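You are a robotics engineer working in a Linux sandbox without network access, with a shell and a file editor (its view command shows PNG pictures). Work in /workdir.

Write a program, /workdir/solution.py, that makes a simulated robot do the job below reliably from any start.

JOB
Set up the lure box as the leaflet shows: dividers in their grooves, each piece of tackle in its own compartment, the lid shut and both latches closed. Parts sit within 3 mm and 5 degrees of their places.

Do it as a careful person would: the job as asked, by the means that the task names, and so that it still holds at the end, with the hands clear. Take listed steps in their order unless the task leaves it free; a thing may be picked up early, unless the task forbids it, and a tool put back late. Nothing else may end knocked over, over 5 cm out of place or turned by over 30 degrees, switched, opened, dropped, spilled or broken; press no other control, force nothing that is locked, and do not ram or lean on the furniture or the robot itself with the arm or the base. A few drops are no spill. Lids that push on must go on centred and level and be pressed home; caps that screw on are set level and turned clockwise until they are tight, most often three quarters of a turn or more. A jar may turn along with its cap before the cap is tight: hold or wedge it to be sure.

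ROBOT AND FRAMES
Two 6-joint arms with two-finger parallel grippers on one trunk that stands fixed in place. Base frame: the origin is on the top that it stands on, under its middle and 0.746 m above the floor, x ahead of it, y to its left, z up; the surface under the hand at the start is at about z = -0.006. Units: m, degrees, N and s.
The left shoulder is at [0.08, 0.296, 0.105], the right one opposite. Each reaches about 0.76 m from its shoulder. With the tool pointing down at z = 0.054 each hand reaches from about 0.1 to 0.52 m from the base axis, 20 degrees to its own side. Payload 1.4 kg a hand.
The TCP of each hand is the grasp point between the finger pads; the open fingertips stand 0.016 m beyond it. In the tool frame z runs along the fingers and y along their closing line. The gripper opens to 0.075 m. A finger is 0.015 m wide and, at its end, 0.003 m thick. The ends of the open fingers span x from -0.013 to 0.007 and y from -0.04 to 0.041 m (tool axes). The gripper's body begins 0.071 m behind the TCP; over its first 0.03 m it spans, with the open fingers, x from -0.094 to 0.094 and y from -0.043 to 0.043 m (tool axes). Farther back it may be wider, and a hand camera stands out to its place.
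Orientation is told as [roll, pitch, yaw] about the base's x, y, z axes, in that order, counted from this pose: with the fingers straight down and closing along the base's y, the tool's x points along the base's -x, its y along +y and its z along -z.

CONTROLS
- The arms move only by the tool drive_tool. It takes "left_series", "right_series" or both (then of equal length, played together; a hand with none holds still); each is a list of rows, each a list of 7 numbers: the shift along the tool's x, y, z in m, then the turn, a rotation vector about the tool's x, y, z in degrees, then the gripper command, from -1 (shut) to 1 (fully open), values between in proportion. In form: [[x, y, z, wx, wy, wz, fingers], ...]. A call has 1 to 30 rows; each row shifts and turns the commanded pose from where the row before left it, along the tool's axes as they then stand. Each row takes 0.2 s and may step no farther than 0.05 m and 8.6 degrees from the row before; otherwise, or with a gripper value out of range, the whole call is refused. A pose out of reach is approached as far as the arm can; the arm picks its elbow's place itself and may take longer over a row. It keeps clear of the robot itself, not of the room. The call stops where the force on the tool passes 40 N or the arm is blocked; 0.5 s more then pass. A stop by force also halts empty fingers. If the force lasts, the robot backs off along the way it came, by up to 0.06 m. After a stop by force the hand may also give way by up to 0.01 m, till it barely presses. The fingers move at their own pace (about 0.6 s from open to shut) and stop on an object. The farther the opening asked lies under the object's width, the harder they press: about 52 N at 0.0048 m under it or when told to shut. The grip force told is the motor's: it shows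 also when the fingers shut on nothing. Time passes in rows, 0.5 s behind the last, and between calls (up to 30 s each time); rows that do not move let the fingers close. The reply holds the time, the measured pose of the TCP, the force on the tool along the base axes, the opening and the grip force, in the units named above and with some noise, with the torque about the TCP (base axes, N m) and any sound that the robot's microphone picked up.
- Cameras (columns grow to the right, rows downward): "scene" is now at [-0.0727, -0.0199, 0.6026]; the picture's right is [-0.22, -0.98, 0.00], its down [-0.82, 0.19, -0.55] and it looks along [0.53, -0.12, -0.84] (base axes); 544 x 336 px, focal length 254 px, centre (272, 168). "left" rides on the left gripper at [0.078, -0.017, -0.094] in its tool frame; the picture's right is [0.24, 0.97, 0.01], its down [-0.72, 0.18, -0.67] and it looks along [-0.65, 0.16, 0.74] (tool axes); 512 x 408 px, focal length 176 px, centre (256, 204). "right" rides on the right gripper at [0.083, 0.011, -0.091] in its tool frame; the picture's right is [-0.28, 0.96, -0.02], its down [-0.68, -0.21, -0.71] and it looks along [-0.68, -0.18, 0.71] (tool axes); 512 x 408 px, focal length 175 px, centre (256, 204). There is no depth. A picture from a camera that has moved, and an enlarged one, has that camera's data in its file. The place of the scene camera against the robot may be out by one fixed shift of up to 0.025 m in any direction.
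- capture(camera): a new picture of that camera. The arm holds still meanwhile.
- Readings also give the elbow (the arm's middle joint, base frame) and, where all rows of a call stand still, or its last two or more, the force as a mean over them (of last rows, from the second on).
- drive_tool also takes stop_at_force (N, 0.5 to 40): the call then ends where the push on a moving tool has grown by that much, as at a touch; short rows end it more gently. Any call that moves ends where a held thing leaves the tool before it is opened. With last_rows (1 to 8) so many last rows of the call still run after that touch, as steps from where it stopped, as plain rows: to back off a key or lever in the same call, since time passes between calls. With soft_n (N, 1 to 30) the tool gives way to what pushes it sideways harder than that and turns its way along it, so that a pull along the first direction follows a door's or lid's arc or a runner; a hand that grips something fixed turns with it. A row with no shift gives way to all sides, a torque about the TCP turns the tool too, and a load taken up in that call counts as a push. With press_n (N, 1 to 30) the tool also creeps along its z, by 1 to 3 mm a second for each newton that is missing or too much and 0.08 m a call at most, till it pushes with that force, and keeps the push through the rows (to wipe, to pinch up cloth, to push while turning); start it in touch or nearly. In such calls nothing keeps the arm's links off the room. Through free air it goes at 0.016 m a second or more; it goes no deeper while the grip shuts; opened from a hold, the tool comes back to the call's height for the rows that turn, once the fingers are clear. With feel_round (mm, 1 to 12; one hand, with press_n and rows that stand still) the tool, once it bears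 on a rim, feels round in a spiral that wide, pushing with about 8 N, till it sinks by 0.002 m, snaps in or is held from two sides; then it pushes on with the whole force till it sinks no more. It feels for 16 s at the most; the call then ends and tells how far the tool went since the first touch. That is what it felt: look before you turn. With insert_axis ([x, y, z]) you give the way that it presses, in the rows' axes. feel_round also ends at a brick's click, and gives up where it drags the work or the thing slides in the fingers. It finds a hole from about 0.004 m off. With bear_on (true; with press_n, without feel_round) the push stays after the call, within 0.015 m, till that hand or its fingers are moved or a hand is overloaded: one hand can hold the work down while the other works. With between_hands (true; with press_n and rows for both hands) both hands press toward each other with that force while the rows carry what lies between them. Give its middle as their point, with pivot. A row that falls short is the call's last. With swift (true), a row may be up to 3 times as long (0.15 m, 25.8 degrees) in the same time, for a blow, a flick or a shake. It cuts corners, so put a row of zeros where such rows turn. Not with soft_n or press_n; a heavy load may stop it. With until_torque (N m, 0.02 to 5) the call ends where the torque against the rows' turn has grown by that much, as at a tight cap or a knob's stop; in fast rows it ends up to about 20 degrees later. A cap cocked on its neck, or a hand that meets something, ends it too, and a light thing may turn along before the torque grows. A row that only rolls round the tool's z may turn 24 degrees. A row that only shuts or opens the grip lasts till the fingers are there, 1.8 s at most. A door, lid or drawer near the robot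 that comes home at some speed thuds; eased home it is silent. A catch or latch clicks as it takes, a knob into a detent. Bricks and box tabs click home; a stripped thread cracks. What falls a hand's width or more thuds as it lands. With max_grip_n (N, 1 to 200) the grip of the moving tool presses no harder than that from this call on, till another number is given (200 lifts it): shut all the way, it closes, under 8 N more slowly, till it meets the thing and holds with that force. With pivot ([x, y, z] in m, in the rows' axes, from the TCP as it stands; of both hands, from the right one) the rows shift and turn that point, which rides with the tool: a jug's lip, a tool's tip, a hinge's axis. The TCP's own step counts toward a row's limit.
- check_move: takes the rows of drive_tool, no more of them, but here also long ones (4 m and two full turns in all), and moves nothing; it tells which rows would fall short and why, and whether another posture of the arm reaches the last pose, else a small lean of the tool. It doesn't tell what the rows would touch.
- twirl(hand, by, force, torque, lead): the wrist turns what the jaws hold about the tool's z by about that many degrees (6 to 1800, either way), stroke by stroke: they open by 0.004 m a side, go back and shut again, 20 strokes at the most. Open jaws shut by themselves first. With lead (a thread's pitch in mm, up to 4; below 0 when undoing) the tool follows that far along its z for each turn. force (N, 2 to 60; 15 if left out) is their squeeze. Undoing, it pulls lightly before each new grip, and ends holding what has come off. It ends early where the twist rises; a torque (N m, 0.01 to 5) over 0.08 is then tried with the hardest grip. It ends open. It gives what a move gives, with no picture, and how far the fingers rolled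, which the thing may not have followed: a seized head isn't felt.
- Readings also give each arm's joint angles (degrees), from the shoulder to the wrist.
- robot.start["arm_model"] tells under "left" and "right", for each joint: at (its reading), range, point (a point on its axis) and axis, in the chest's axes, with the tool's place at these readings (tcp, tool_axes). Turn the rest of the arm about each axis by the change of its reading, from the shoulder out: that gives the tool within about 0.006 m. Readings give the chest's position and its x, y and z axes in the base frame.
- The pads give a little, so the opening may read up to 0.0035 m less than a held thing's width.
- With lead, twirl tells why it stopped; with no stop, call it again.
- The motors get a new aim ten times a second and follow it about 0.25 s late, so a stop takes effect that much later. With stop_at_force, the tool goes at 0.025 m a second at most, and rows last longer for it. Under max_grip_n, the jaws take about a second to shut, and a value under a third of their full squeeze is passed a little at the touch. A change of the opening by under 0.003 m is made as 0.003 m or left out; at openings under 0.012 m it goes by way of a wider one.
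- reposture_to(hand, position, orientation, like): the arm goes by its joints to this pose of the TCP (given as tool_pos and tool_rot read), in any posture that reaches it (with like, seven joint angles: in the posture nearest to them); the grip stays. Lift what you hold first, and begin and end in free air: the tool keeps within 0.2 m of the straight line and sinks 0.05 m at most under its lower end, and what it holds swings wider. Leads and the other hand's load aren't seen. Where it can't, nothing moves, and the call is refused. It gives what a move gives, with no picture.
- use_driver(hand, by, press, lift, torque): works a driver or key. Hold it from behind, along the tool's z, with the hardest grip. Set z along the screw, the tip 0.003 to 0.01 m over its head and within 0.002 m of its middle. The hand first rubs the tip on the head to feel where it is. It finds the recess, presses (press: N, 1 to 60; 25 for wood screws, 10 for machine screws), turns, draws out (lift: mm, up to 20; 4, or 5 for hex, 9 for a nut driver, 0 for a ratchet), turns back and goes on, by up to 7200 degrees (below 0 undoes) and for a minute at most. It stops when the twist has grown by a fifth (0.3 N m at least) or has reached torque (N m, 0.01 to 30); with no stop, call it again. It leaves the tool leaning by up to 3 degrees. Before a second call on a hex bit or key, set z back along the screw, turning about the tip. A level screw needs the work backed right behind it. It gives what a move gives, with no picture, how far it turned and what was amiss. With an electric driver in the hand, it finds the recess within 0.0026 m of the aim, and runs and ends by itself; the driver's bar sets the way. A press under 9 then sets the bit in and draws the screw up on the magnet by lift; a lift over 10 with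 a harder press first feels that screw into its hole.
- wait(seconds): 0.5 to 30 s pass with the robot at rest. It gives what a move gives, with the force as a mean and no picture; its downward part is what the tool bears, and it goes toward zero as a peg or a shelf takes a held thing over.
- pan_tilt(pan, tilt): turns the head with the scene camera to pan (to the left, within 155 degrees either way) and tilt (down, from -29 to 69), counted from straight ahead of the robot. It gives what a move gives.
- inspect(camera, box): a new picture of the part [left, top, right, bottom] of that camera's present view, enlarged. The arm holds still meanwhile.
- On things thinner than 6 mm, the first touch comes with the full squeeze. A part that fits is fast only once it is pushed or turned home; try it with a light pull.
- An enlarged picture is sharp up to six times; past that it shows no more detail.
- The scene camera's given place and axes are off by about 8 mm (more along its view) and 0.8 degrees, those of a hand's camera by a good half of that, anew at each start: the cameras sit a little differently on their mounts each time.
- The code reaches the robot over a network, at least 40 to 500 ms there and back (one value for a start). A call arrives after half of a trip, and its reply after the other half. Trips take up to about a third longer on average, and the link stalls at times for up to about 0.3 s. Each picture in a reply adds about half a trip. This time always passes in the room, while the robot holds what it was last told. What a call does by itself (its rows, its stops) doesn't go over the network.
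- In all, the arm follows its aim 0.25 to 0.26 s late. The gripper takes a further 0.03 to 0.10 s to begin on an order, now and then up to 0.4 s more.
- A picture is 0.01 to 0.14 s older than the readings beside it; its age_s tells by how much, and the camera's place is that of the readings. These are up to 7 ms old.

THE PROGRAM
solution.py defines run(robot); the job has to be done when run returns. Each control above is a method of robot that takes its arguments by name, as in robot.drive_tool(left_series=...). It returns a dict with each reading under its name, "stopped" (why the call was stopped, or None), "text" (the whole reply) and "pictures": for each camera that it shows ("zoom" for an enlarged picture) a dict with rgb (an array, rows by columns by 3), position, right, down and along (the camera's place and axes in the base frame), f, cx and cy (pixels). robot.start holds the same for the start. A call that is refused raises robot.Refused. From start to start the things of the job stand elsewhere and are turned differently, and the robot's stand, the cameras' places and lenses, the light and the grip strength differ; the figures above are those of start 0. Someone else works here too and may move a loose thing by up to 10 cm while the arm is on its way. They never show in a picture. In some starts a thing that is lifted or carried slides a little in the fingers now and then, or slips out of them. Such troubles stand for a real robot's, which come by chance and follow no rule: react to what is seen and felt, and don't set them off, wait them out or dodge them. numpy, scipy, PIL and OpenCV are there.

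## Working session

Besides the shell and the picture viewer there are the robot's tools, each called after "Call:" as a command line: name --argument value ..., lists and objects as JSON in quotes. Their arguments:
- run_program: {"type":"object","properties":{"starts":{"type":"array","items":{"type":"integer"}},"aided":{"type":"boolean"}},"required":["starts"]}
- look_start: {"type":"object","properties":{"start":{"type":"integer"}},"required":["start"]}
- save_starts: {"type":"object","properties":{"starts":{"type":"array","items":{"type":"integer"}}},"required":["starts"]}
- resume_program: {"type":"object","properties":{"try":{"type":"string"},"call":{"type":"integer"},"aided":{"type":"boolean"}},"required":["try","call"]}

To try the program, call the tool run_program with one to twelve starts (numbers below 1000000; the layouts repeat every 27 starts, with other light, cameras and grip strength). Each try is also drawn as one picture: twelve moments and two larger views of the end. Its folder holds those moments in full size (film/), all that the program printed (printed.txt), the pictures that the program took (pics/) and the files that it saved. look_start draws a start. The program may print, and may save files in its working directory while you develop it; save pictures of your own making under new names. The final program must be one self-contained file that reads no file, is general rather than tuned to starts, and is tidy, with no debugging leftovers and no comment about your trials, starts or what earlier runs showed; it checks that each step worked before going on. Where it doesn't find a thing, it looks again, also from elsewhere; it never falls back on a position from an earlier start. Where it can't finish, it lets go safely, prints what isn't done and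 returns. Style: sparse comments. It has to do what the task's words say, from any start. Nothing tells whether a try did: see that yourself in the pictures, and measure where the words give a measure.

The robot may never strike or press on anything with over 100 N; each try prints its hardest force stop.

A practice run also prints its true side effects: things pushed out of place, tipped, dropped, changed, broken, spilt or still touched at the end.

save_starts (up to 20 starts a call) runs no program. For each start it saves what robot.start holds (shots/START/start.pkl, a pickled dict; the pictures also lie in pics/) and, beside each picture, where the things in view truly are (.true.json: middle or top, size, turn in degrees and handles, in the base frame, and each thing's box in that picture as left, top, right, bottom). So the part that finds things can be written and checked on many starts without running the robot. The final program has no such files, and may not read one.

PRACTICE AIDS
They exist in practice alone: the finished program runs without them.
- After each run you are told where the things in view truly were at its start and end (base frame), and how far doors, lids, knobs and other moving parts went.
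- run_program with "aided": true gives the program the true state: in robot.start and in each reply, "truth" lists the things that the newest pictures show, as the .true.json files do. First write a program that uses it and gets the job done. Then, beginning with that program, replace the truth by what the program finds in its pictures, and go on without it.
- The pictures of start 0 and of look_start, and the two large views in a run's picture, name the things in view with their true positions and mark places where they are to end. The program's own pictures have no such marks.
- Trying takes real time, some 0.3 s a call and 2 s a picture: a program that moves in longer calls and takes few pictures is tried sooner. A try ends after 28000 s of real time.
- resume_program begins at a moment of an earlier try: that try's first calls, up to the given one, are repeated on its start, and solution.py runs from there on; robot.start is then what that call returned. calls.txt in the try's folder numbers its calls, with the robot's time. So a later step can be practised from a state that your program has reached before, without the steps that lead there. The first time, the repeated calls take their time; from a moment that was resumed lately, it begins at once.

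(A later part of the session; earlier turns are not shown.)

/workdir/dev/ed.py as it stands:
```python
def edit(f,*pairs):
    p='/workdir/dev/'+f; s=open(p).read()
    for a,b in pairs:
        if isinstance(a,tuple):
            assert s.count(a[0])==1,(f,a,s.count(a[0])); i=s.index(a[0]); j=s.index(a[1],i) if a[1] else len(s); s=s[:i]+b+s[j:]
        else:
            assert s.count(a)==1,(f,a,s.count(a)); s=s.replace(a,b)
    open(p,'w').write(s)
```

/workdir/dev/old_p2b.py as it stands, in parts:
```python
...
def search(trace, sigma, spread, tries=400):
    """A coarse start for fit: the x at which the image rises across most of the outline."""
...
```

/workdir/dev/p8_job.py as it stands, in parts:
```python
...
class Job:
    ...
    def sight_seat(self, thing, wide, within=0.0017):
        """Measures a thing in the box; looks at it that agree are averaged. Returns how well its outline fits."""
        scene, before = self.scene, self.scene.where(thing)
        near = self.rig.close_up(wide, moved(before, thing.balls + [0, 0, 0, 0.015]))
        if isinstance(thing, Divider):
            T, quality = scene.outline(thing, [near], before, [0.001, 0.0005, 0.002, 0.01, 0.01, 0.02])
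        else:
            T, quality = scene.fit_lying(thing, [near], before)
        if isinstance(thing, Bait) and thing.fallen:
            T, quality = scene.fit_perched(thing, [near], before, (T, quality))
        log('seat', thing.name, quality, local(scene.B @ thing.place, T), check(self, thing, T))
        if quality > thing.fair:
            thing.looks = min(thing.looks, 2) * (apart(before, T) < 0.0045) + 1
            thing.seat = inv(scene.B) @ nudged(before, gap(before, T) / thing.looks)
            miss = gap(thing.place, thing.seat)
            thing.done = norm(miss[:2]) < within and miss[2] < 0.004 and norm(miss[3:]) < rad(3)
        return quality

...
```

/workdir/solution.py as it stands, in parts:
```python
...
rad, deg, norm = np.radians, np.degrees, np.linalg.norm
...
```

```bash
cd /workdir && cat dev/p6_scene.py | sed -n 1,330p
```

```text
# ---------------------------------------------------------------- the things of the job

GROOVES = [(k * PITCH, -ROW) for k in (-2, -1, 0, 1)] + [(k * PITCH, ROW) for k in (-1, 1)]
SLOT_SHAPE = Shape(corners(block(pose([0, 0, RACK[2]]), [-0.0022, -RACK[1], -0.0001], [0.0022, RACK[1], 0])))
RACK_PARTS = [(Shape(corners(block(pose(), RACK * [-1, -1, 0], RACK)), 'wood'), pose())] + [(SLOT_SHAPE, pose([x, 0, 0])) for x in SLOTS]


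def lid_frame(B, angle):
    return B @ pose([0, 0.087, BOX[2]], rx(-angle))


def lid_block(B, angle):
    return block(lid_frame(B, angle), [-BOX[0], -LID, -0.001], [BOX[0], 0, 0.005])


def tab_block(B, angle):
    return block(lid_frame(B, angle), [-0.03, -0.184, -0.001], [0.03, 0, 0.005])


def latch_frame(B, x, angle):
    return B @ pose([x, -0.088, 0.022], rx(angle))


def rack_mask(view, T, stretch=1.0):
    return view.paint(np.zeros_like(view.hidden), corners(block(T, RACK * [-stretch, -1, 0], RACK * [stretch, 1, 1])))


def disc(radius, bottom, top, tint=None, n=40, at=pose(), side=(UP, -2)):
    return Shape(apply(at, np.vstack([ring(radius, bottom, n), ring(radius, top, n)])), tint, side)


class Part:
    """A thing to grip. It is at T on the table, at seat in the box or at slot in the rack; place is the seat it is to have.

    It is gripped at the height grip with the force squeeze; where it is alike, it may be let go in any of its yaws.
    The fingers open wider than it by slack on the table and by play in the box.
    An outline counts as its own from the quality fair on, and beyond doubt from good on.
    """

    T, seat, slot, place, done, fallen, looks = None, None, None, None, False, False, 0
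    squeeze, slack, play, leans, shifts, alike, fair, good, failed = 15, 0.014, 0.007, (0,), (0,), True, 0.25, 0.35, ()


class Divider(Part):
    name, width, slack, grip, squeeze, yaws = 'divider', 0.003, 0.02, 0.028, 200, (90, 270)
    points = np.vstack([lattice([-0.0015, 0.0015], [-0.0395, 0.0395], [0.004, 0.035]),
                        lattice([-0.0006, 0.0006], [-0.0375, 0.0375], [0, 0.039])])
    shapes, racked_shape = [Shape(points, 'light')], Shape(points)
    balls = np.c_[lattice([0], np.linspace(-0.036, 0.036, 7), [0.003, 0.02, 0.036]), np.full(21, 0.003)]

    def __init__(self, x):
        self.slot, self.measured = pose([x, 0, SLOT_FLOOR]), False

    def solid(self, T):
        return block(T, DIVIDER * [-1, -1, 0], DIVIDER)


class Round(Part):
    yaws, turns, anchor = range(0, 360, 15), 1, (0, 0)

    def __init__(self, name, colour, x, radius, level):
        self.name, self.mark, self.level, self.place = name, colour, level, pose([x, -ROW, FLOOR])
        self.balls = np.vstack([np.c_[ring(self.width / 2 - 0.008, z, 8), np.full(8, 0.008)] for z in (0.008, self.height - 0.008)])
        self.score = round_score(colour, radius, level)

    def solid(self, T):
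        return drum(T, self.width / 2, 0, self.height)


class Bobber(Round):
    width, height, grip, leans, rests = 0.031, 0.034, 0.0145, (0, -20, 20), (42, 74, 107)

    def __init__(self, colour, x):
        super().__init__(colour + ' bobber', colour, x, 0.015, 0.015)
        rings = [ring(0.0154 * np.cos(a), self.grip + 0.0154 * np.sin(a), 32) for a in rad(np.arange(-64, 90, 12))]
        self.ball, self.button = Shape(np.vstack(rings)), disc(0.003, 0.0296, 0.0341, n=42)
        self.shapes = [Shape(np.vstack(rings[4:]), colour), self.ball, Shape(self.button.points[::3])]

    def off_colour(self, view, T, screens):
        """The share of what shows of it at T that is white where it should be coloured, or the other way round."""
        N, centre, eye = unit(np.random.default_rng(0).normal(size=(4000, 3))), apply(T, self.grip * UP), view.T[:3, 3]
        P, facing = centre + 0.0154 * N, N @ unit(eye - centre)
        weight = facing * (facing > 0.3) * ~behind(P, eye, screens) * view.shows(view.project(P))
        white, coloured = (gather([view], name, P[None])[0] for name in ('pale', self.mark))
        return weight @ np.where(N @ T[:3, 2] > -0.28, white, coloured) / (weight.sum() + 10)


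class Tub(Round):
    width, height, grip = 0.032, 0.028, 0.021

    def __init__(self, name, colour, x):
        super().__init__(name + ' tub', colour, x, 0.016, 0.025)
        self.shapes, self.body = [disc(0.016, 0.0205, 0.0277, colour)], Shape(np.vstack([ring(0.0148, 0, 40), ring(0.015, 0.0277, 40)]))


class Spool(Round):
    width, height, grip = 0.056, 0.018, 0.011

    def __init__(self, x):
        super().__init__('leader spool', 'pink', x, 0.0215, 0.018)
        self.shapes = [disc(0.0215, 0.0179, 0.018, 'pink'), disc(0.028, 0.016, 0.018)]


class Bait(Part):
    width, height, grip, level, yaws, turns, alike = 0.019, 0.018, 0.009, 0.01, (0, 180), 16, False
    leans, shifts, rests, fair, good = (0, -15, 15, -23, 23), (0, -0.014, 0.007, 0.014), (-48, -98, -155, 128, 90), 0.17, 0.3
    profile = np.array([[-30.7, -29.5, -25, -19.5, -14.4, -5, 5, 15, 25.4, 31.6, 33],
                        [0.9, 3.8, 5.9, 7.9, 8.9, 9.7, 9.2, 7.8, 5.2, 2.5, 1.4],
                        [2.4, 6.9, 9, 9, 9, 9, 9, 9, 9, 7.1, 3.4]]).T / 1000
    points = np.vstack([np.c_[np.full(20, x), ring(1, 0, 20)[:, :2] * radii + [0, 0.009]] for x, *radii in profile])
    lip = Shape(apply(pose([-0.0265, -0.0055, 0.009], rz(220)),
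                      np.vstack([lattice([x], [-0.0006, 0.0006], [-z, z]) for x, z in ((0, 0.0054), (0.0123, 0.0083))])), None, ([0, -1, 0], -0.6))
    eyes = [disc(radius, 0, 0.0001, tint, n, pose([-0.0226, 0.0028, 0.009 + 0.008 * s], rx(-23 * s) @ ry(-10 * s)), ([0, 0.47, 0.88 * s], 0.25))
            for radius, tint, n in ((0.0015, 'dark', 16), (0.0028, None, 12)) for s in (1, -1)]
    eyelets = [disc(0.0021, 0.009, 0.0091, None, 10, pose([x, y, 0]), ([0, np.sign(y), 0], -0.5))
               for x, y in ((-0.0335, 0), (0.0354, 0), (-0.0029, -0.0113))]
    balls = beads([-0.028, 0, 0.009, 0.009], [0.026, 0, 0.009, 0.009], 5)

    def __init__(self, colour, x):
        self.name, self.place, self.score = colour + ' crankbait', pose([x + 0.0022, ROW + 0.0005, FLOOR]), bait_score(colour)
        if colour == 'white':
            self.mark, self.anchor, body = 'red', (-0.024, 0), [Shape(self.points), Shape(self.points[:100], 'warm')]
        else:
            self.mark, self.anchor, body = colour, (0, 0), [Shape(self.points, 'cool' if colour == 'blue' else 'warm')]
        self.shapes = body + [self.lip] + self.eyes + self.eyelets

    def solid(self, T):
        return block(T, [-0.037, -0.013, 0], [0.035, 0.01, self.height], 0.008)


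class Handle(Part):
    """A place where the box or the rack is gripped to slide it."""

    yaws, squeeze, play, alike = (0, 180), 200, 0.018, False

    def __init__(self, name, width, grip, seat=None, slot=None):
        self.name, self.width, self.grip, self.seat, self.slot = name, width, grip, seat, slot


def fence(*points):
    """Balls along the lines through these points."""
    return np.vstack([beads([*a, 0.003], [*b, 0.003], int(norm(np.subtract(a, b)) / 0.015) + 2) for a, b in zip(points, points[1:])])


HANDLES = {'rack': [Handle('rack', 2 * RACK[1], 0.01, slot=pose([x, 0, 0])) for x in (0, -0.034, 0.034, -0.068, 0.068, -0.09, 0.09)],
           'box': [Handle('box', WALL, 0.041, seat=pose([x, y, 0], rz(a)))
                   for x, y, a in [(x, 0, 0) for x in (-0.022, 0.022, -0.066, 0.066, -0.11, 0.11)] +
                   [(x, y, 90) for x in (-0.1335, 0.1335) for y in (-0.03, 0.03)]]}
OUTLINES = {'rack': fence(*[(0.1 * i, 0.045 * j, 0.01) for i, j in ((1, 1), (1, -1), (-1, -1), (-1, 1), (1, 1))]),
            'box': np.vstack([fence((0, -0.085, 0.02), (0.057, -0.115, 0.02), (0.093, -0.115, 0.02), (0.133, -0.085, 0.02),
                                    (0.133, 0.087, 0.02), (0, 0.087, 0.02)) * [side, 1, 1, 1] for side in (1, -1)] +
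                             [fence((0.133, 0.09, 0.045), (0.133, 0.2, 0.177), (-0.133, 0.2, 0.177), (-0.133, 0.09, 0.045))])}


def tackle_list():
    """The tackle in the leaflet's order."""
    return [Bobber('red', -0.1105), Tub('split shot', 'blue', -0.066), Bobber('yellow', -0.022), Tub('swivel', 'purple', 0.022),
            Spool(0.0885), Bait('orange', -2 * PITCH), Bait('blue', 0), Bait('white', 2 * PITCH)]


class Scene:
    """Where everything is."""
    avoided = []  #D

    def __init__(self, rig):
        self.rig, self.tackle, self.dividers = rig, tackle_list(), [Divider(x) for x in SLOTS]
        self.lid, self.latches, self.rack, self.furniture = LID_OPEN, {x: LATCH_OPEN for x in LATCHES}, None, []
        self.supposed_box, self.avoided = None, []

    @property
    def B(self):
        return self.rig.known.box() if self.supposed_box is None else self.supposed_box

    @property
    def z(self):
        return self.B[2, 3]

    @property
    def bands(self):
        return box_bands if self.lid else shut_box_bands

    @property
    def racked(self):
        return [d for d in self.dividers if d.slot is not None]

    def where(self, thing):
        if thing.slot is not None:
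            return None if self.rack is None else self.rack @ thing.slot
        return thing.T if thing.seat is None else self.B @ thing.seat

    def pose_of(self, body):
        return self.B if body == 'box' else self.rack

    def supposing(self, body, T):
        """The scene as it would be with the 'box' or the 'rack' at T."""
        scene = copy.copy(self)
        scene.supposed_box, scene.rack = (T, self.rack) if body == 'box' else (self.supposed_box, T)
        return scene

    def blocks(self, skip=()):
        B, (x, y, z) = self.B, BOX
        out = self.furniture + [block(B, [-x, c - WALL / 2, 0], [x, c + WALL / 2, z]) for c in (WALL / 2 - y, 0, y - WALL / 2)]
        out += [block(B, [c - WALL / 2, -y, 0], [c + WALL / 2, y, z]) for c in (WALL / 2 - x, x - WALL / 2)]
        if 'ribs' not in skip:
            out += [block(B, [k * PITCH - 0.0036, a, 0], [k * PITCH + 0.0036, b, 0.043]) for k in range(-2, 3)
                    for a, b in ((-y, -0.079), (-0.0045, 0.0045), (0.079, y))]
        if 'lid' not in skip:
            out += [lid_block(B, self.lid), tab_block(B, self.lid)]
        out += [block(latch_frame(B, c, angle), [-0.018, -0.008, -0.003], [0.018, 0.007, 0.031])
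                for c, angle in self.latches.items() if c not in skip]
        if self.rack is not None and 'rack' not in skip:
            out.append(block(self.rack, RACK * [-1, -1, 0], RACK))
        return out + [t.solid(self.where(t)) for t in self.dividers + self.tackle if t not in skip and self.where(t) is not None]

    def space(self, arm, width, load=None, skip=(), dip=0.0, planning=False):
        """The arm's free space. For planning, the other arm counts as parked."""
        others = [around(part) for part in arm.other.parts(arm.other.parked if planning else None)]
        return Space(arm, self.blocks(skip) + others, self.z, width, load, dip)

    def open_to(self, P, margin=0.0, also=()):
        return Solids(self.furniture + FRAME + list(also)).distances(P).min(0) > margin

    def in_box(self, T):
        return (np.abs(inv(self.B) @ T)[:2, 3] < BOX[:2]).all()

    def on_rack(self, T, margin=0.0):
        return self.rack is not None and (np.abs(inv(self.rack) @ T)[:2, 3] < RACK[:2] + margin).all()

    def mask(self, view, also=(), inset=0.0):
        """The view with the box (less an inset), the furniture and these solids hidden."""
        latches = [block(latch_frame(self.B, x, a), [-0.02, -0.009, -0.004], [0.02, 0.008, 0.033]) for x, a in self.latches.items()]
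        view.veil = lid_block(self.B, self.lid)
        return view.without(self.furniture + latches + [block(self.B, (inset - BOX) * [1, 1, 0], BOX - inset)] + list(also))

    def screens(self, views, T, skip):
        """The solids that may stand between the cameras and a thing at T."""
        blocks = self.blocks(['lid', 'ribs', *skip]) + FRAME
        sight = np.vstack([np.linspace(T[:3, 3], view.T[:3, 3], 20) for view in views])
        return list(itertools.compress(blocks, Solids(blocks).distances(sight).min(1) < 0.06))

    def find_box(self, views, centre, reach):
        """The box's rough pose. A short search also allows for the tackle in it and for a shut lid."""
        look, least = ('green', 0.75) if reach > 0.3 else ('dusky', 0.5)
        starts = seeds(views, look, self.z + 0.025, lambda P: norm(P - centre, axis=1) < reach, 150)
        T, score = spot(views, box_score(look), np.vstack([starts, centre + ring(0.002, 0)]), self.z, 16, 0.13, spread=0.02)
        log('rough box', score)
        return T if score > least else None

    def find_furniture(self, views):
        def near(P):
            return norm(P - self.B[:3, 3], axis=1) < 0.75

        self.furniture = []
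        wall, score = spot(views, wall_score, seeds(views, 'olive', self.z, near, 200), self.z, 24, 0.5, spread=0.03)
        if score > 0.1 and (apply(inv(wall), [self.B[:3, 3], *ARM_BASE.values()])[:, 1] < -0.05).all():
            self.furniture.append(block(wall, [-2, 0, 0], [2, 1, 2]))
        starts = seeds(views, 'busy', self.z + 0.044, lambda P: near(P) & self.open_to(P), 900)
        leaflet, score = spot(views, leaflet_score, starts, self.z, 18, 0.2, (-0.106, 0.026), 0.015)
        if score > 0.55:
            wide, high = LEAFLET_SIZE
            self.furniture += [block(leaflet @ LEAFLET, [-wide - 0.005, -0.003, 0], [wide + 0.005, 0.01, high + 0.005]),
                               block(leaflet, [-wide, 0.09, 0], [wide, 0.2, 0.15])]
        return score > 0.55

    def find_rack(self, views, centre, reach):
        """Looks for the block with the dividers. Returns whether it was found."""
        views = [self.mask(view) for view in views]
        starts = seeds(views, 'slats', self.z + 0.03, lambda P: norm(P - centre, axis=1) < reach, 600)
        fits = [(None, 0.8)]
        while len(starts) and len(fits) < 4:
            T, _ = spot(views, rack_score, starts, self.z, 12, 0.1, spread=0.015)
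            starts = starts[norm(starts - T[:3, 3], axis=1) > 0.14]
            close = apply(T, lattice(np.linspace(-0.03, 0.03, 21), [-0.01, 0, 0.01], [0]))
            fits.append(spot(views, slots_score, close, self.z, 60, 0.08, spread=0.003))
        T, _ = best_fit(fits)
        if T is None:
            return False
        if self.rack is not None and T[:3, 0] @ self.rack[:3, 0] < 0:
            T = T @ pose(R=rz(180))
        return self.sight_rack(views, T) and self.sight_rack(views, self.rack)

    def wood_overlap(self, view, T):
        """How well the wood in the view agrees with the block at T."""
        seen, wood = (rack_mask(view, T, 1.7) > 0) & (view.hidden == 0), layer(view, 'wood')
        bare = rack_mask(view, T) > view.without([d.solid(T @ d.slot) for d in self.racked]).hidden
        return (bare * wood)[seen].sum() / (np.maximum(bare, wood)[seen].sum() + 1)

    def sight_rack(self, views, guess=None):
        """Measures the block, and how the dividers stand in its slots. It is easily taken to be some slots off."""
        def wood_on(T):
            return layer(views[0], 'wood')[rack_mask(views[0], T) > views[0].hidden].sum() + 20

        fits, start = [], self.rack if guess is None else guess
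        starts = [start @ pose([x, 0, 0]) for x in np.r_[-0.004, 0.004, np.linspace(-0.136, 0.136, 33)]]
        most = max(map(wood_on, starts))
        for T in starts[:2] + [T for T in starts[2:] if wood_on(T) > 0.7 * most]:
            T, quality = match(views, RACK_PARTS, T, [0.004, 0.006, 0, 0, 0, 0.03], [d.solid(T @ d.slot) for d in self.racked])
            if not any(self.in_box(pose(p)) for p in corners(block(T, 0.005 - RACK, RACK - 0.005))):
                anew = guess is not None or abs((inv(start) @ T)[0, 3]) > 0.016
                fits.append((min(quality, 0.65) + 0.5 * (self.wood_overlap(views[0], T) + wood_on(T) / most) - 0.05 * anew, quality, T, anew))
        _, quality, T, anew = max(fits, key=lambda fit: fit[0], default=(0, 0, start, False))
        log('rack', T[:3, 3], yaw_of(T), quality, anew, 2 * (_ - quality + 0.05 * anew) - 1, len(fits))
        if quality < 0.27 + 0.03 * anew:
            return False
        self.rack = T
        if anew:
            for d, seen in zip(self.racked, sorted((Divider(x) for x in SLOTS), key=lambda d: -self.sight_slot(d, views))):
                d.slot, d.measured = seen.slot, seen.measured
        else:
            for d in self.racked:
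                self.sight_slot(d, views)
        return True

    def sight_slot(self, d, views):
        before, pivot = self.where(d), 0.006 * UP
        slant = max(abs(unit(apply(inv(before), view.T[:3, 3]))[0]) for view in views)
        if d.measured and not 0.15 < slant < 0.6:
            return 1.0
        screens = self.screens(views, before, [other for other in self.racked if abs(other.slot[0, 3] - d.slot[0, 3]) < 0.01])
        starts = itertools.product([0] if d.measured else [0, -0.016, 0.016], [-4, 4])
        T, quality = best_fit(match(views, [(d.racked_shape, pose())], before @ pose(pivot + [0, y, 0], ry(lean)) @ pose(-pivot),
                                    [0.0005, 0.006, 0.0005, 0, 0.05, 0.006], screens, pivot) for y, lean in starts)
        if quality > d.fair:
            d.slot, d.measured = d.slot @ pose([0, (inv(before) @ T)[1, 3], 0]), slant > 0.15
        return quality

    def find_tackle(self, thing, views, centre, reach, least=0.0):
        """Looks for one piece of tackle on the table. Returns how well its outline fits, or 0 if it is not found."""
```

```bash
cd /workdir && cat > dev/zs.py <<'EOF'
import glob,re,numpy as np
rows=[]
for f in sorted(glob.glob('runs/06[0-9]_start*/out.txt')+glob.glob('runs/07*_start*/out.txt')):
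    step=''
    for l in open(f):
        if '==' in l: step=l.split('==')[1].strip()
        m=re.search(r'seat divider ([\d.]+) \[([^\]]*)\]',l)
        if m:
            v=[float(x) for x in m.group(2).split()]
            rows.append((f.split('/')[1],step,float(m.group(1)),v))
for key in ('fit divider','check the dividers','check the filled'):
    z=np.array([r[3][2] for r in rows if r[1].startswith(key) and r[2]>0.25])
    print(key,len(z),np.percentile(z,[0,1,10,50,90,99,100]).round(1))
for r in rows:
    if r[3][2]>3.7: print(r)
EOF
python3 dev/zs.py
```

```text
fit divider 464 [-1.1 -0.9 -0.2  1.   2.2  2.7  3.6]
check the dividers 461 [-2.  -0.9  0.   1.2  2.4  3.5  4.3]
check the filled 408 [-2.4 -1.5 -0.2  1.2  2.7  3.7  4.3]
('060_start472', 'check the dividers', 0.757, [0.3, -0.0, 4.3, -0.2, -0.2, -0.1])
('060_start472', 'set the divider straight', 0.784, [0.1, 0.0, 3.8, -0.4, -0.2, -0.1])
('062_start498', 'check the dividers', 0.804, [0.1, 0.2, 4.2, -0.5, -0.2, -0.4])
('062_start498', 'set the divider straight', 0.745, [0.2, 0.2, 4.6, -0.6, -0.1, -0.4])
('062_start498', 'check the filled box', 0.785, [0.2, -0.0, 3.9, -0.4, -0.2, -0.0])
('066_start507', 'check the dividers', 0.0, [-0.5, 0.3, 4.4, -0.4, -0.0, -0.2])
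('067_start518', 'check the filled box', 0.725, [-0.0, 0.2, 4.1, 0.5, -0.1, 0.1])
('068_start522', 'check the dividers', 0.738, [0.5, 0.1, 3.9, -0.6, 0.2, -0.0])
('070_start536', 'check the filled box', 0.602, [-0.0, 0.1, 4.1, -0.2, -0.1, -0.1])
('070_start536', 'check the filled box', 0.764, [0.4, 0.3, 4.3, 0.1, 0.1, -0.0])
('070_start536', 'set the divider straight', 0.77, [0.5, 0.3, 3.9, -0.0, 0.0, -0.0])
```

```bash
cd /workdir && python3 - <<'EOF'
import sys; sys.path.insert(0,'dev')
from ed import edit
edit('dev/p8_job.py',("norm(miss[:2]) < within and miss[2] < 0.004 and","norm(miss[:2]) < within and miss[2] < 2.4 * within and"))
EOF
cat dev/final.sh; sh dev/final.sh && python3 dev/unused.py; wc solution.py; grep -n "log(\|#D\|open(\|pickle\|print(" solution.py
```

```text
#!/bin/sh
cd /workdir; cat dev/p[0-9]_*.py | grep -v '^ *log(\|#D$' > solution.py; python3 -c "import solution"; wc solution.py
  2848  18362 143828 solution.py
unused local shut_box_bands faced 526
unused def run 2829
undefined set()
longest [144, 145, 147, 148, 153]
  2848  18362 143828 solution.py
1023:        return np.log(cv2.GaussianBlur(view.rgb, (0, 0), 0.6) + 40)
1025:        return np.log(cv2.GaussianBlur(view.rgb, (0, 0), 0.7) + 10) @ SHADES[name]
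1046:        return np.log(np.clip(light, 0.2, 2))
2836:            print('Could not %s: %s.' % (name, trouble))
2843:            print('Not done: %s.' % '; '.join([name] + [later[0] for later in steps if later[1] != job.put_back]))Traceback (most recent call last):
  File "<stdin>", line 3, in <module>
  File "/workdir/dev/ed.py", line 2, in edit
    p='/workdir/dev/'+f; s=open(p).read()
                           ~~~~^^^
FileNotFoundError: [Errno 2] No such file or directory: '/workdir/dev/dev/p8_job.py'
```

```bash
cd /workdir && python3 - <<'EOF'
import sys; sys.path.insert(0,'dev')
from ed import edit
edit('p8_job.py',("norm(miss[:2]) < within and miss[2] < 0.004 and","norm(miss[:2]) < within and miss[2] < 2.4 * within and"))
EOF
sh dev/final.sh && python3 dev/unused.py; grep -n "2.4 \* within" solution.py; sed -n 1,180p solution.py; grep -n "#" solution.py
```

```text
  2848  18364 143835 solution.py
unused local shut_box_bands faced 526
unused def run 2829
undefined set()
longest [144, 145, 147, 148, 153]
2487:            thing.done = norm(miss[:2]) < within and miss[2] < 2.4 * within and norm(miss[3:]) < rad(3)
"""Stocks the lure box as its leaflet shows, then shuts the lid and both latches."""
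import copy
import itertools
import re
from collections import namedtuple

import cv2
import numpy as np
from scipy import ndimage
from scipy.spatial import ConvexHull
from scipy.spatial.transform import Rotation

rad, deg, norm = np.radians, np.degrees, np.linalg.norm
UP = np.array([0.0, 0.0, 1.0])
DOWN = np.diag([-1.0, 1.0, -1.0])


# ---------------------------------------------------------------- geometry

def rot(v):
    return cv2.Rodrigues(np.asarray(v, float))[0]


def rotvec(R):
    return Rotation.from_matrix(R).as_rotvec()


def rx(a):
    return rot([rad(a), 0, 0])


def ry(a):
    return rot([0, rad(a), 0])


def rz(a):
    return rot([0, 0, rad(a)])


def unit(v):
    v = np.asarray(v, float)
    return v / (norm(v, axis=-1, keepdims=True) + 1e-12)


def wrap(a, period=360.0):
    return (a + period / 2) % period - period / 2


def pose(p=(0, 0, 0), R=None):
    T = np.eye(4)
    T[:3, 3] = p
    if R is not None:
        T[:3, :3] = R
    return T


def inv(T):
    return pose(-T[:3, :3].T @ T[:3, 3], T[:3, :3].T)


def apply(T, p):
    return np.asarray(p, float) @ T[:3, :3].T + T[:3, 3]


def shifted(T, d):
    return pose(T[:3, 3] + d, T[:3, :3])


def nudged(T, x):
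    """T shifted by x[:3] and turned about its own origin by x[3:], both in the outer axes."""
    return pose(T[:3, 3] + x[:3], rot(x[3:6]) @ T[:3, :3])


def gap(A, B):
    """The nudge that takes A to B."""
    return np.r_[B[:3, 3] - A[:3, 3], rotvec(B[:3, :3] @ A[:3, :3].T)]


def between(A, B, n):
    return [nudged(A, gap(A, B) * s) for s in np.linspace(0, 1, n)]


def apart(A, B):
    """The distance between two poses, with a turn counted as its way at 5 cm from the axis."""
    return norm(gap(A, B) * [1, 1, 1, 0.05, 0.05, 0.05])


def yaw_of(T):
    return deg(np.arctan2(T[1, 0], T[0, 0]))


# ---------------------------------------------------------------- kinematics

ARM_BASE = {'left': np.array([0.06, 0.3, 0.105]), 'right': np.array([0.06, -0.3, 0.105])}
SHOULDER, UPPER, FORE, FORE_BEND, WRIST = 0.02, 0.26403, 0.25225, 13.75, 0.074
FLANGE = np.array([0.044, 0.0, 0.1663])
Q_LOW = np.array([-148.0, -88, 2, -88, -88, -118])
Q_HIGH = np.array([148.0, 118, 175, 88, 88, 118])


def chain(side, q):
    """The tool's pose, and a point on each joint's axis with that axis."""
    Z = rz(q[0])
    out, across = Z[:, 0], Z[:, 1]

    def link(a):
        return np.sin(rad(a)) * out + np.cos(rad(a)) * UP

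    shoulder = ARM_BASE[side] + SHOULDER * out
    elbow = shoulder + UPPER * link(q[1])
    wrist = elbow + FORE * link(q[1] + q[2] - FORE_BEND)
    knuckle = wrist + WRIST * link(q[1] + q[2] + q[3])
    R4 = Z @ ry(q[1] + q[2] + q[3])
    R = R4 @ rx(q[4]) @ rz(q[5])
    points = np.array([ARM_BASE[side], shoulder, elbow, wrist, knuckle, knuckle])
    axes = np.array([UP, across, across, across, R4[:, 0], R[:, 2]])
    return pose(knuckle + R @ FLANGE, R), points, axes


def fk(side, q):
    return chain(side, q)[0]


def ik(side, T):
    """Joint angles for a tool pose, or None where the arm is too short."""
    R = T[:3, :3]
    k = T[:3, 3] - R @ FLANGE - ARM_BASE[side]
    q0 = deg(np.arctan2(k[1], k[0]))
    L = rz(-q0) @ R
    pitch = deg(np.arctan2(L[0, 2], L[2, 2])) % 360
    M = ry(-pitch) @ L
    r = np.hypot(k[0], k[1]) - SHOULDER - WRIST * np.sin(rad(pitch))
    h = k[2] - WRIST * np.cos(rad(pitch))
    c = (r * r + h * h - UPPER ** 2 - FORE ** 2) / (2 * UPPER * FORE)
    if abs(c) > 1:
        return None
    bend = np.arccos(c)
    q1 = deg(np.arctan2(r, h) - np.arctan2(FORE * np.sin(bend), UPPER + FORE * c))
    q2 = deg(bend) + FORE_BEND
    return np.array([q0, q1, q2, pitch - q1 - q2, deg(np.arctan2(-M[1, 2], M[2, 2])),
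                     deg(np.arctan2(-M[0, 1], M[0, 0]))])


def read_pose(reply, side):
    a = reply[side + '_tool_rot']
    return pose(reply[side + '_tool_pos'], rz(a[2]) @ ry(a[1]) @ rx(a[0]) @ DOWN)


def jacobian(side, q):
    """The tool's nudge for a degree of each joint."""
    T, points, axes = chain(side, q)
    return rad(np.vstack([np.cross(axes, T[:3, 3] - points).T, axes.T]))


def joints_near(side, q, T, doubt):
    """Joint angles within about doubt of q that fit the tool's reading T."""
    weight = 1 / np.array([0.0001] * 3 + [0.001] * 3)
    J = jacobian(side, q) * weight[:, None]
    return q + np.linalg.solve(J.T @ J + np.eye(6) / doubt ** 2, J.T @ (weight * gap(fk(side, q), T)))


def read_joints(reply, side):
    q = np.array(reply[side + '_joint angles'])[[0, 1, 3, 4, 5, 6]] - [0, 0, 0, 0, 90, 0]
    if side == 'left':
        q *= [-1, 1, 1, 1, -1, -1]
    return joints_near(side, q, read_pose(reply, side), 0.04)


def weight_torques(side, q):
    T, points, axes = chain(side, q)
    middles = np.vstack([(points[1:4] + points[2:5]) / 2, points[4], apply(T, [-0.04, 0, -0.1])])
    weights = 9.81 * np.array([1.2, 1.0, 0.45, 0.4, 0.8]) * (np.arange(1, 6) >= np.arange(6)[:, None])
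    lever = weights @ middles - weights.sum(1)[:, None] * points
    return lever[:, 0] * axes[:, 1] - lever[:, 1] * axes[:, 0]


# ---------------------------------------------------------------- solids: blocks, and balls (x, y, z, radius)

def beads(a, b, n):
    return np.linspace(np.array(a, float), np.array(b, float), n)
18:# ---------------------------------------------------------------- geometry
92:# ---------------------------------------------------------------- kinematics
177:# ---------------------------------------------------------------- solids: blocks, and balls (x, y, z, radius)
229:# ---------------------------------------------------------------- the robot's body
287:# ---------------------------------------------------------------- pictures
387:# ---------------------------------------------------------------- straight edges
539:# ---------------------------------------------------------------- the robot: calibration, arms, cameras
561:        # Amid the work the errors nearly cancel at the fingertips.
992:# ---------------------------------------------------------------- colours
1062:# ---------------------------------------------------------------- searching with marks
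1205:# ---------------------------------------------------------------- matching outlines
1249:        # Under a wide blur, smooth shading would outweigh the edges.
1297:# ---------------------------------------------------------------- the things of the job
1763:            # Its near end shows in front of the fingers.
1827:# ---------------------------------------------------------------- choosing grasps
1864:    # A bait's tapering tail is the least sure place to hold it.
1955:# ---------------------------------------------------------------- sliding the box or the rack
2002:# ---------------------------------------------------------------- strokes for the lid and the latches
2093:# ---------------------------------------------------------------- the job
2102:    # moving about
2147:    # looking about
2228:        # A first view that fits the wrong edges spoils the others, so other orders are tried too.
2328:    # taking and placing
2434:            # It may have been taken for another piece.
2637:    # the steps
```

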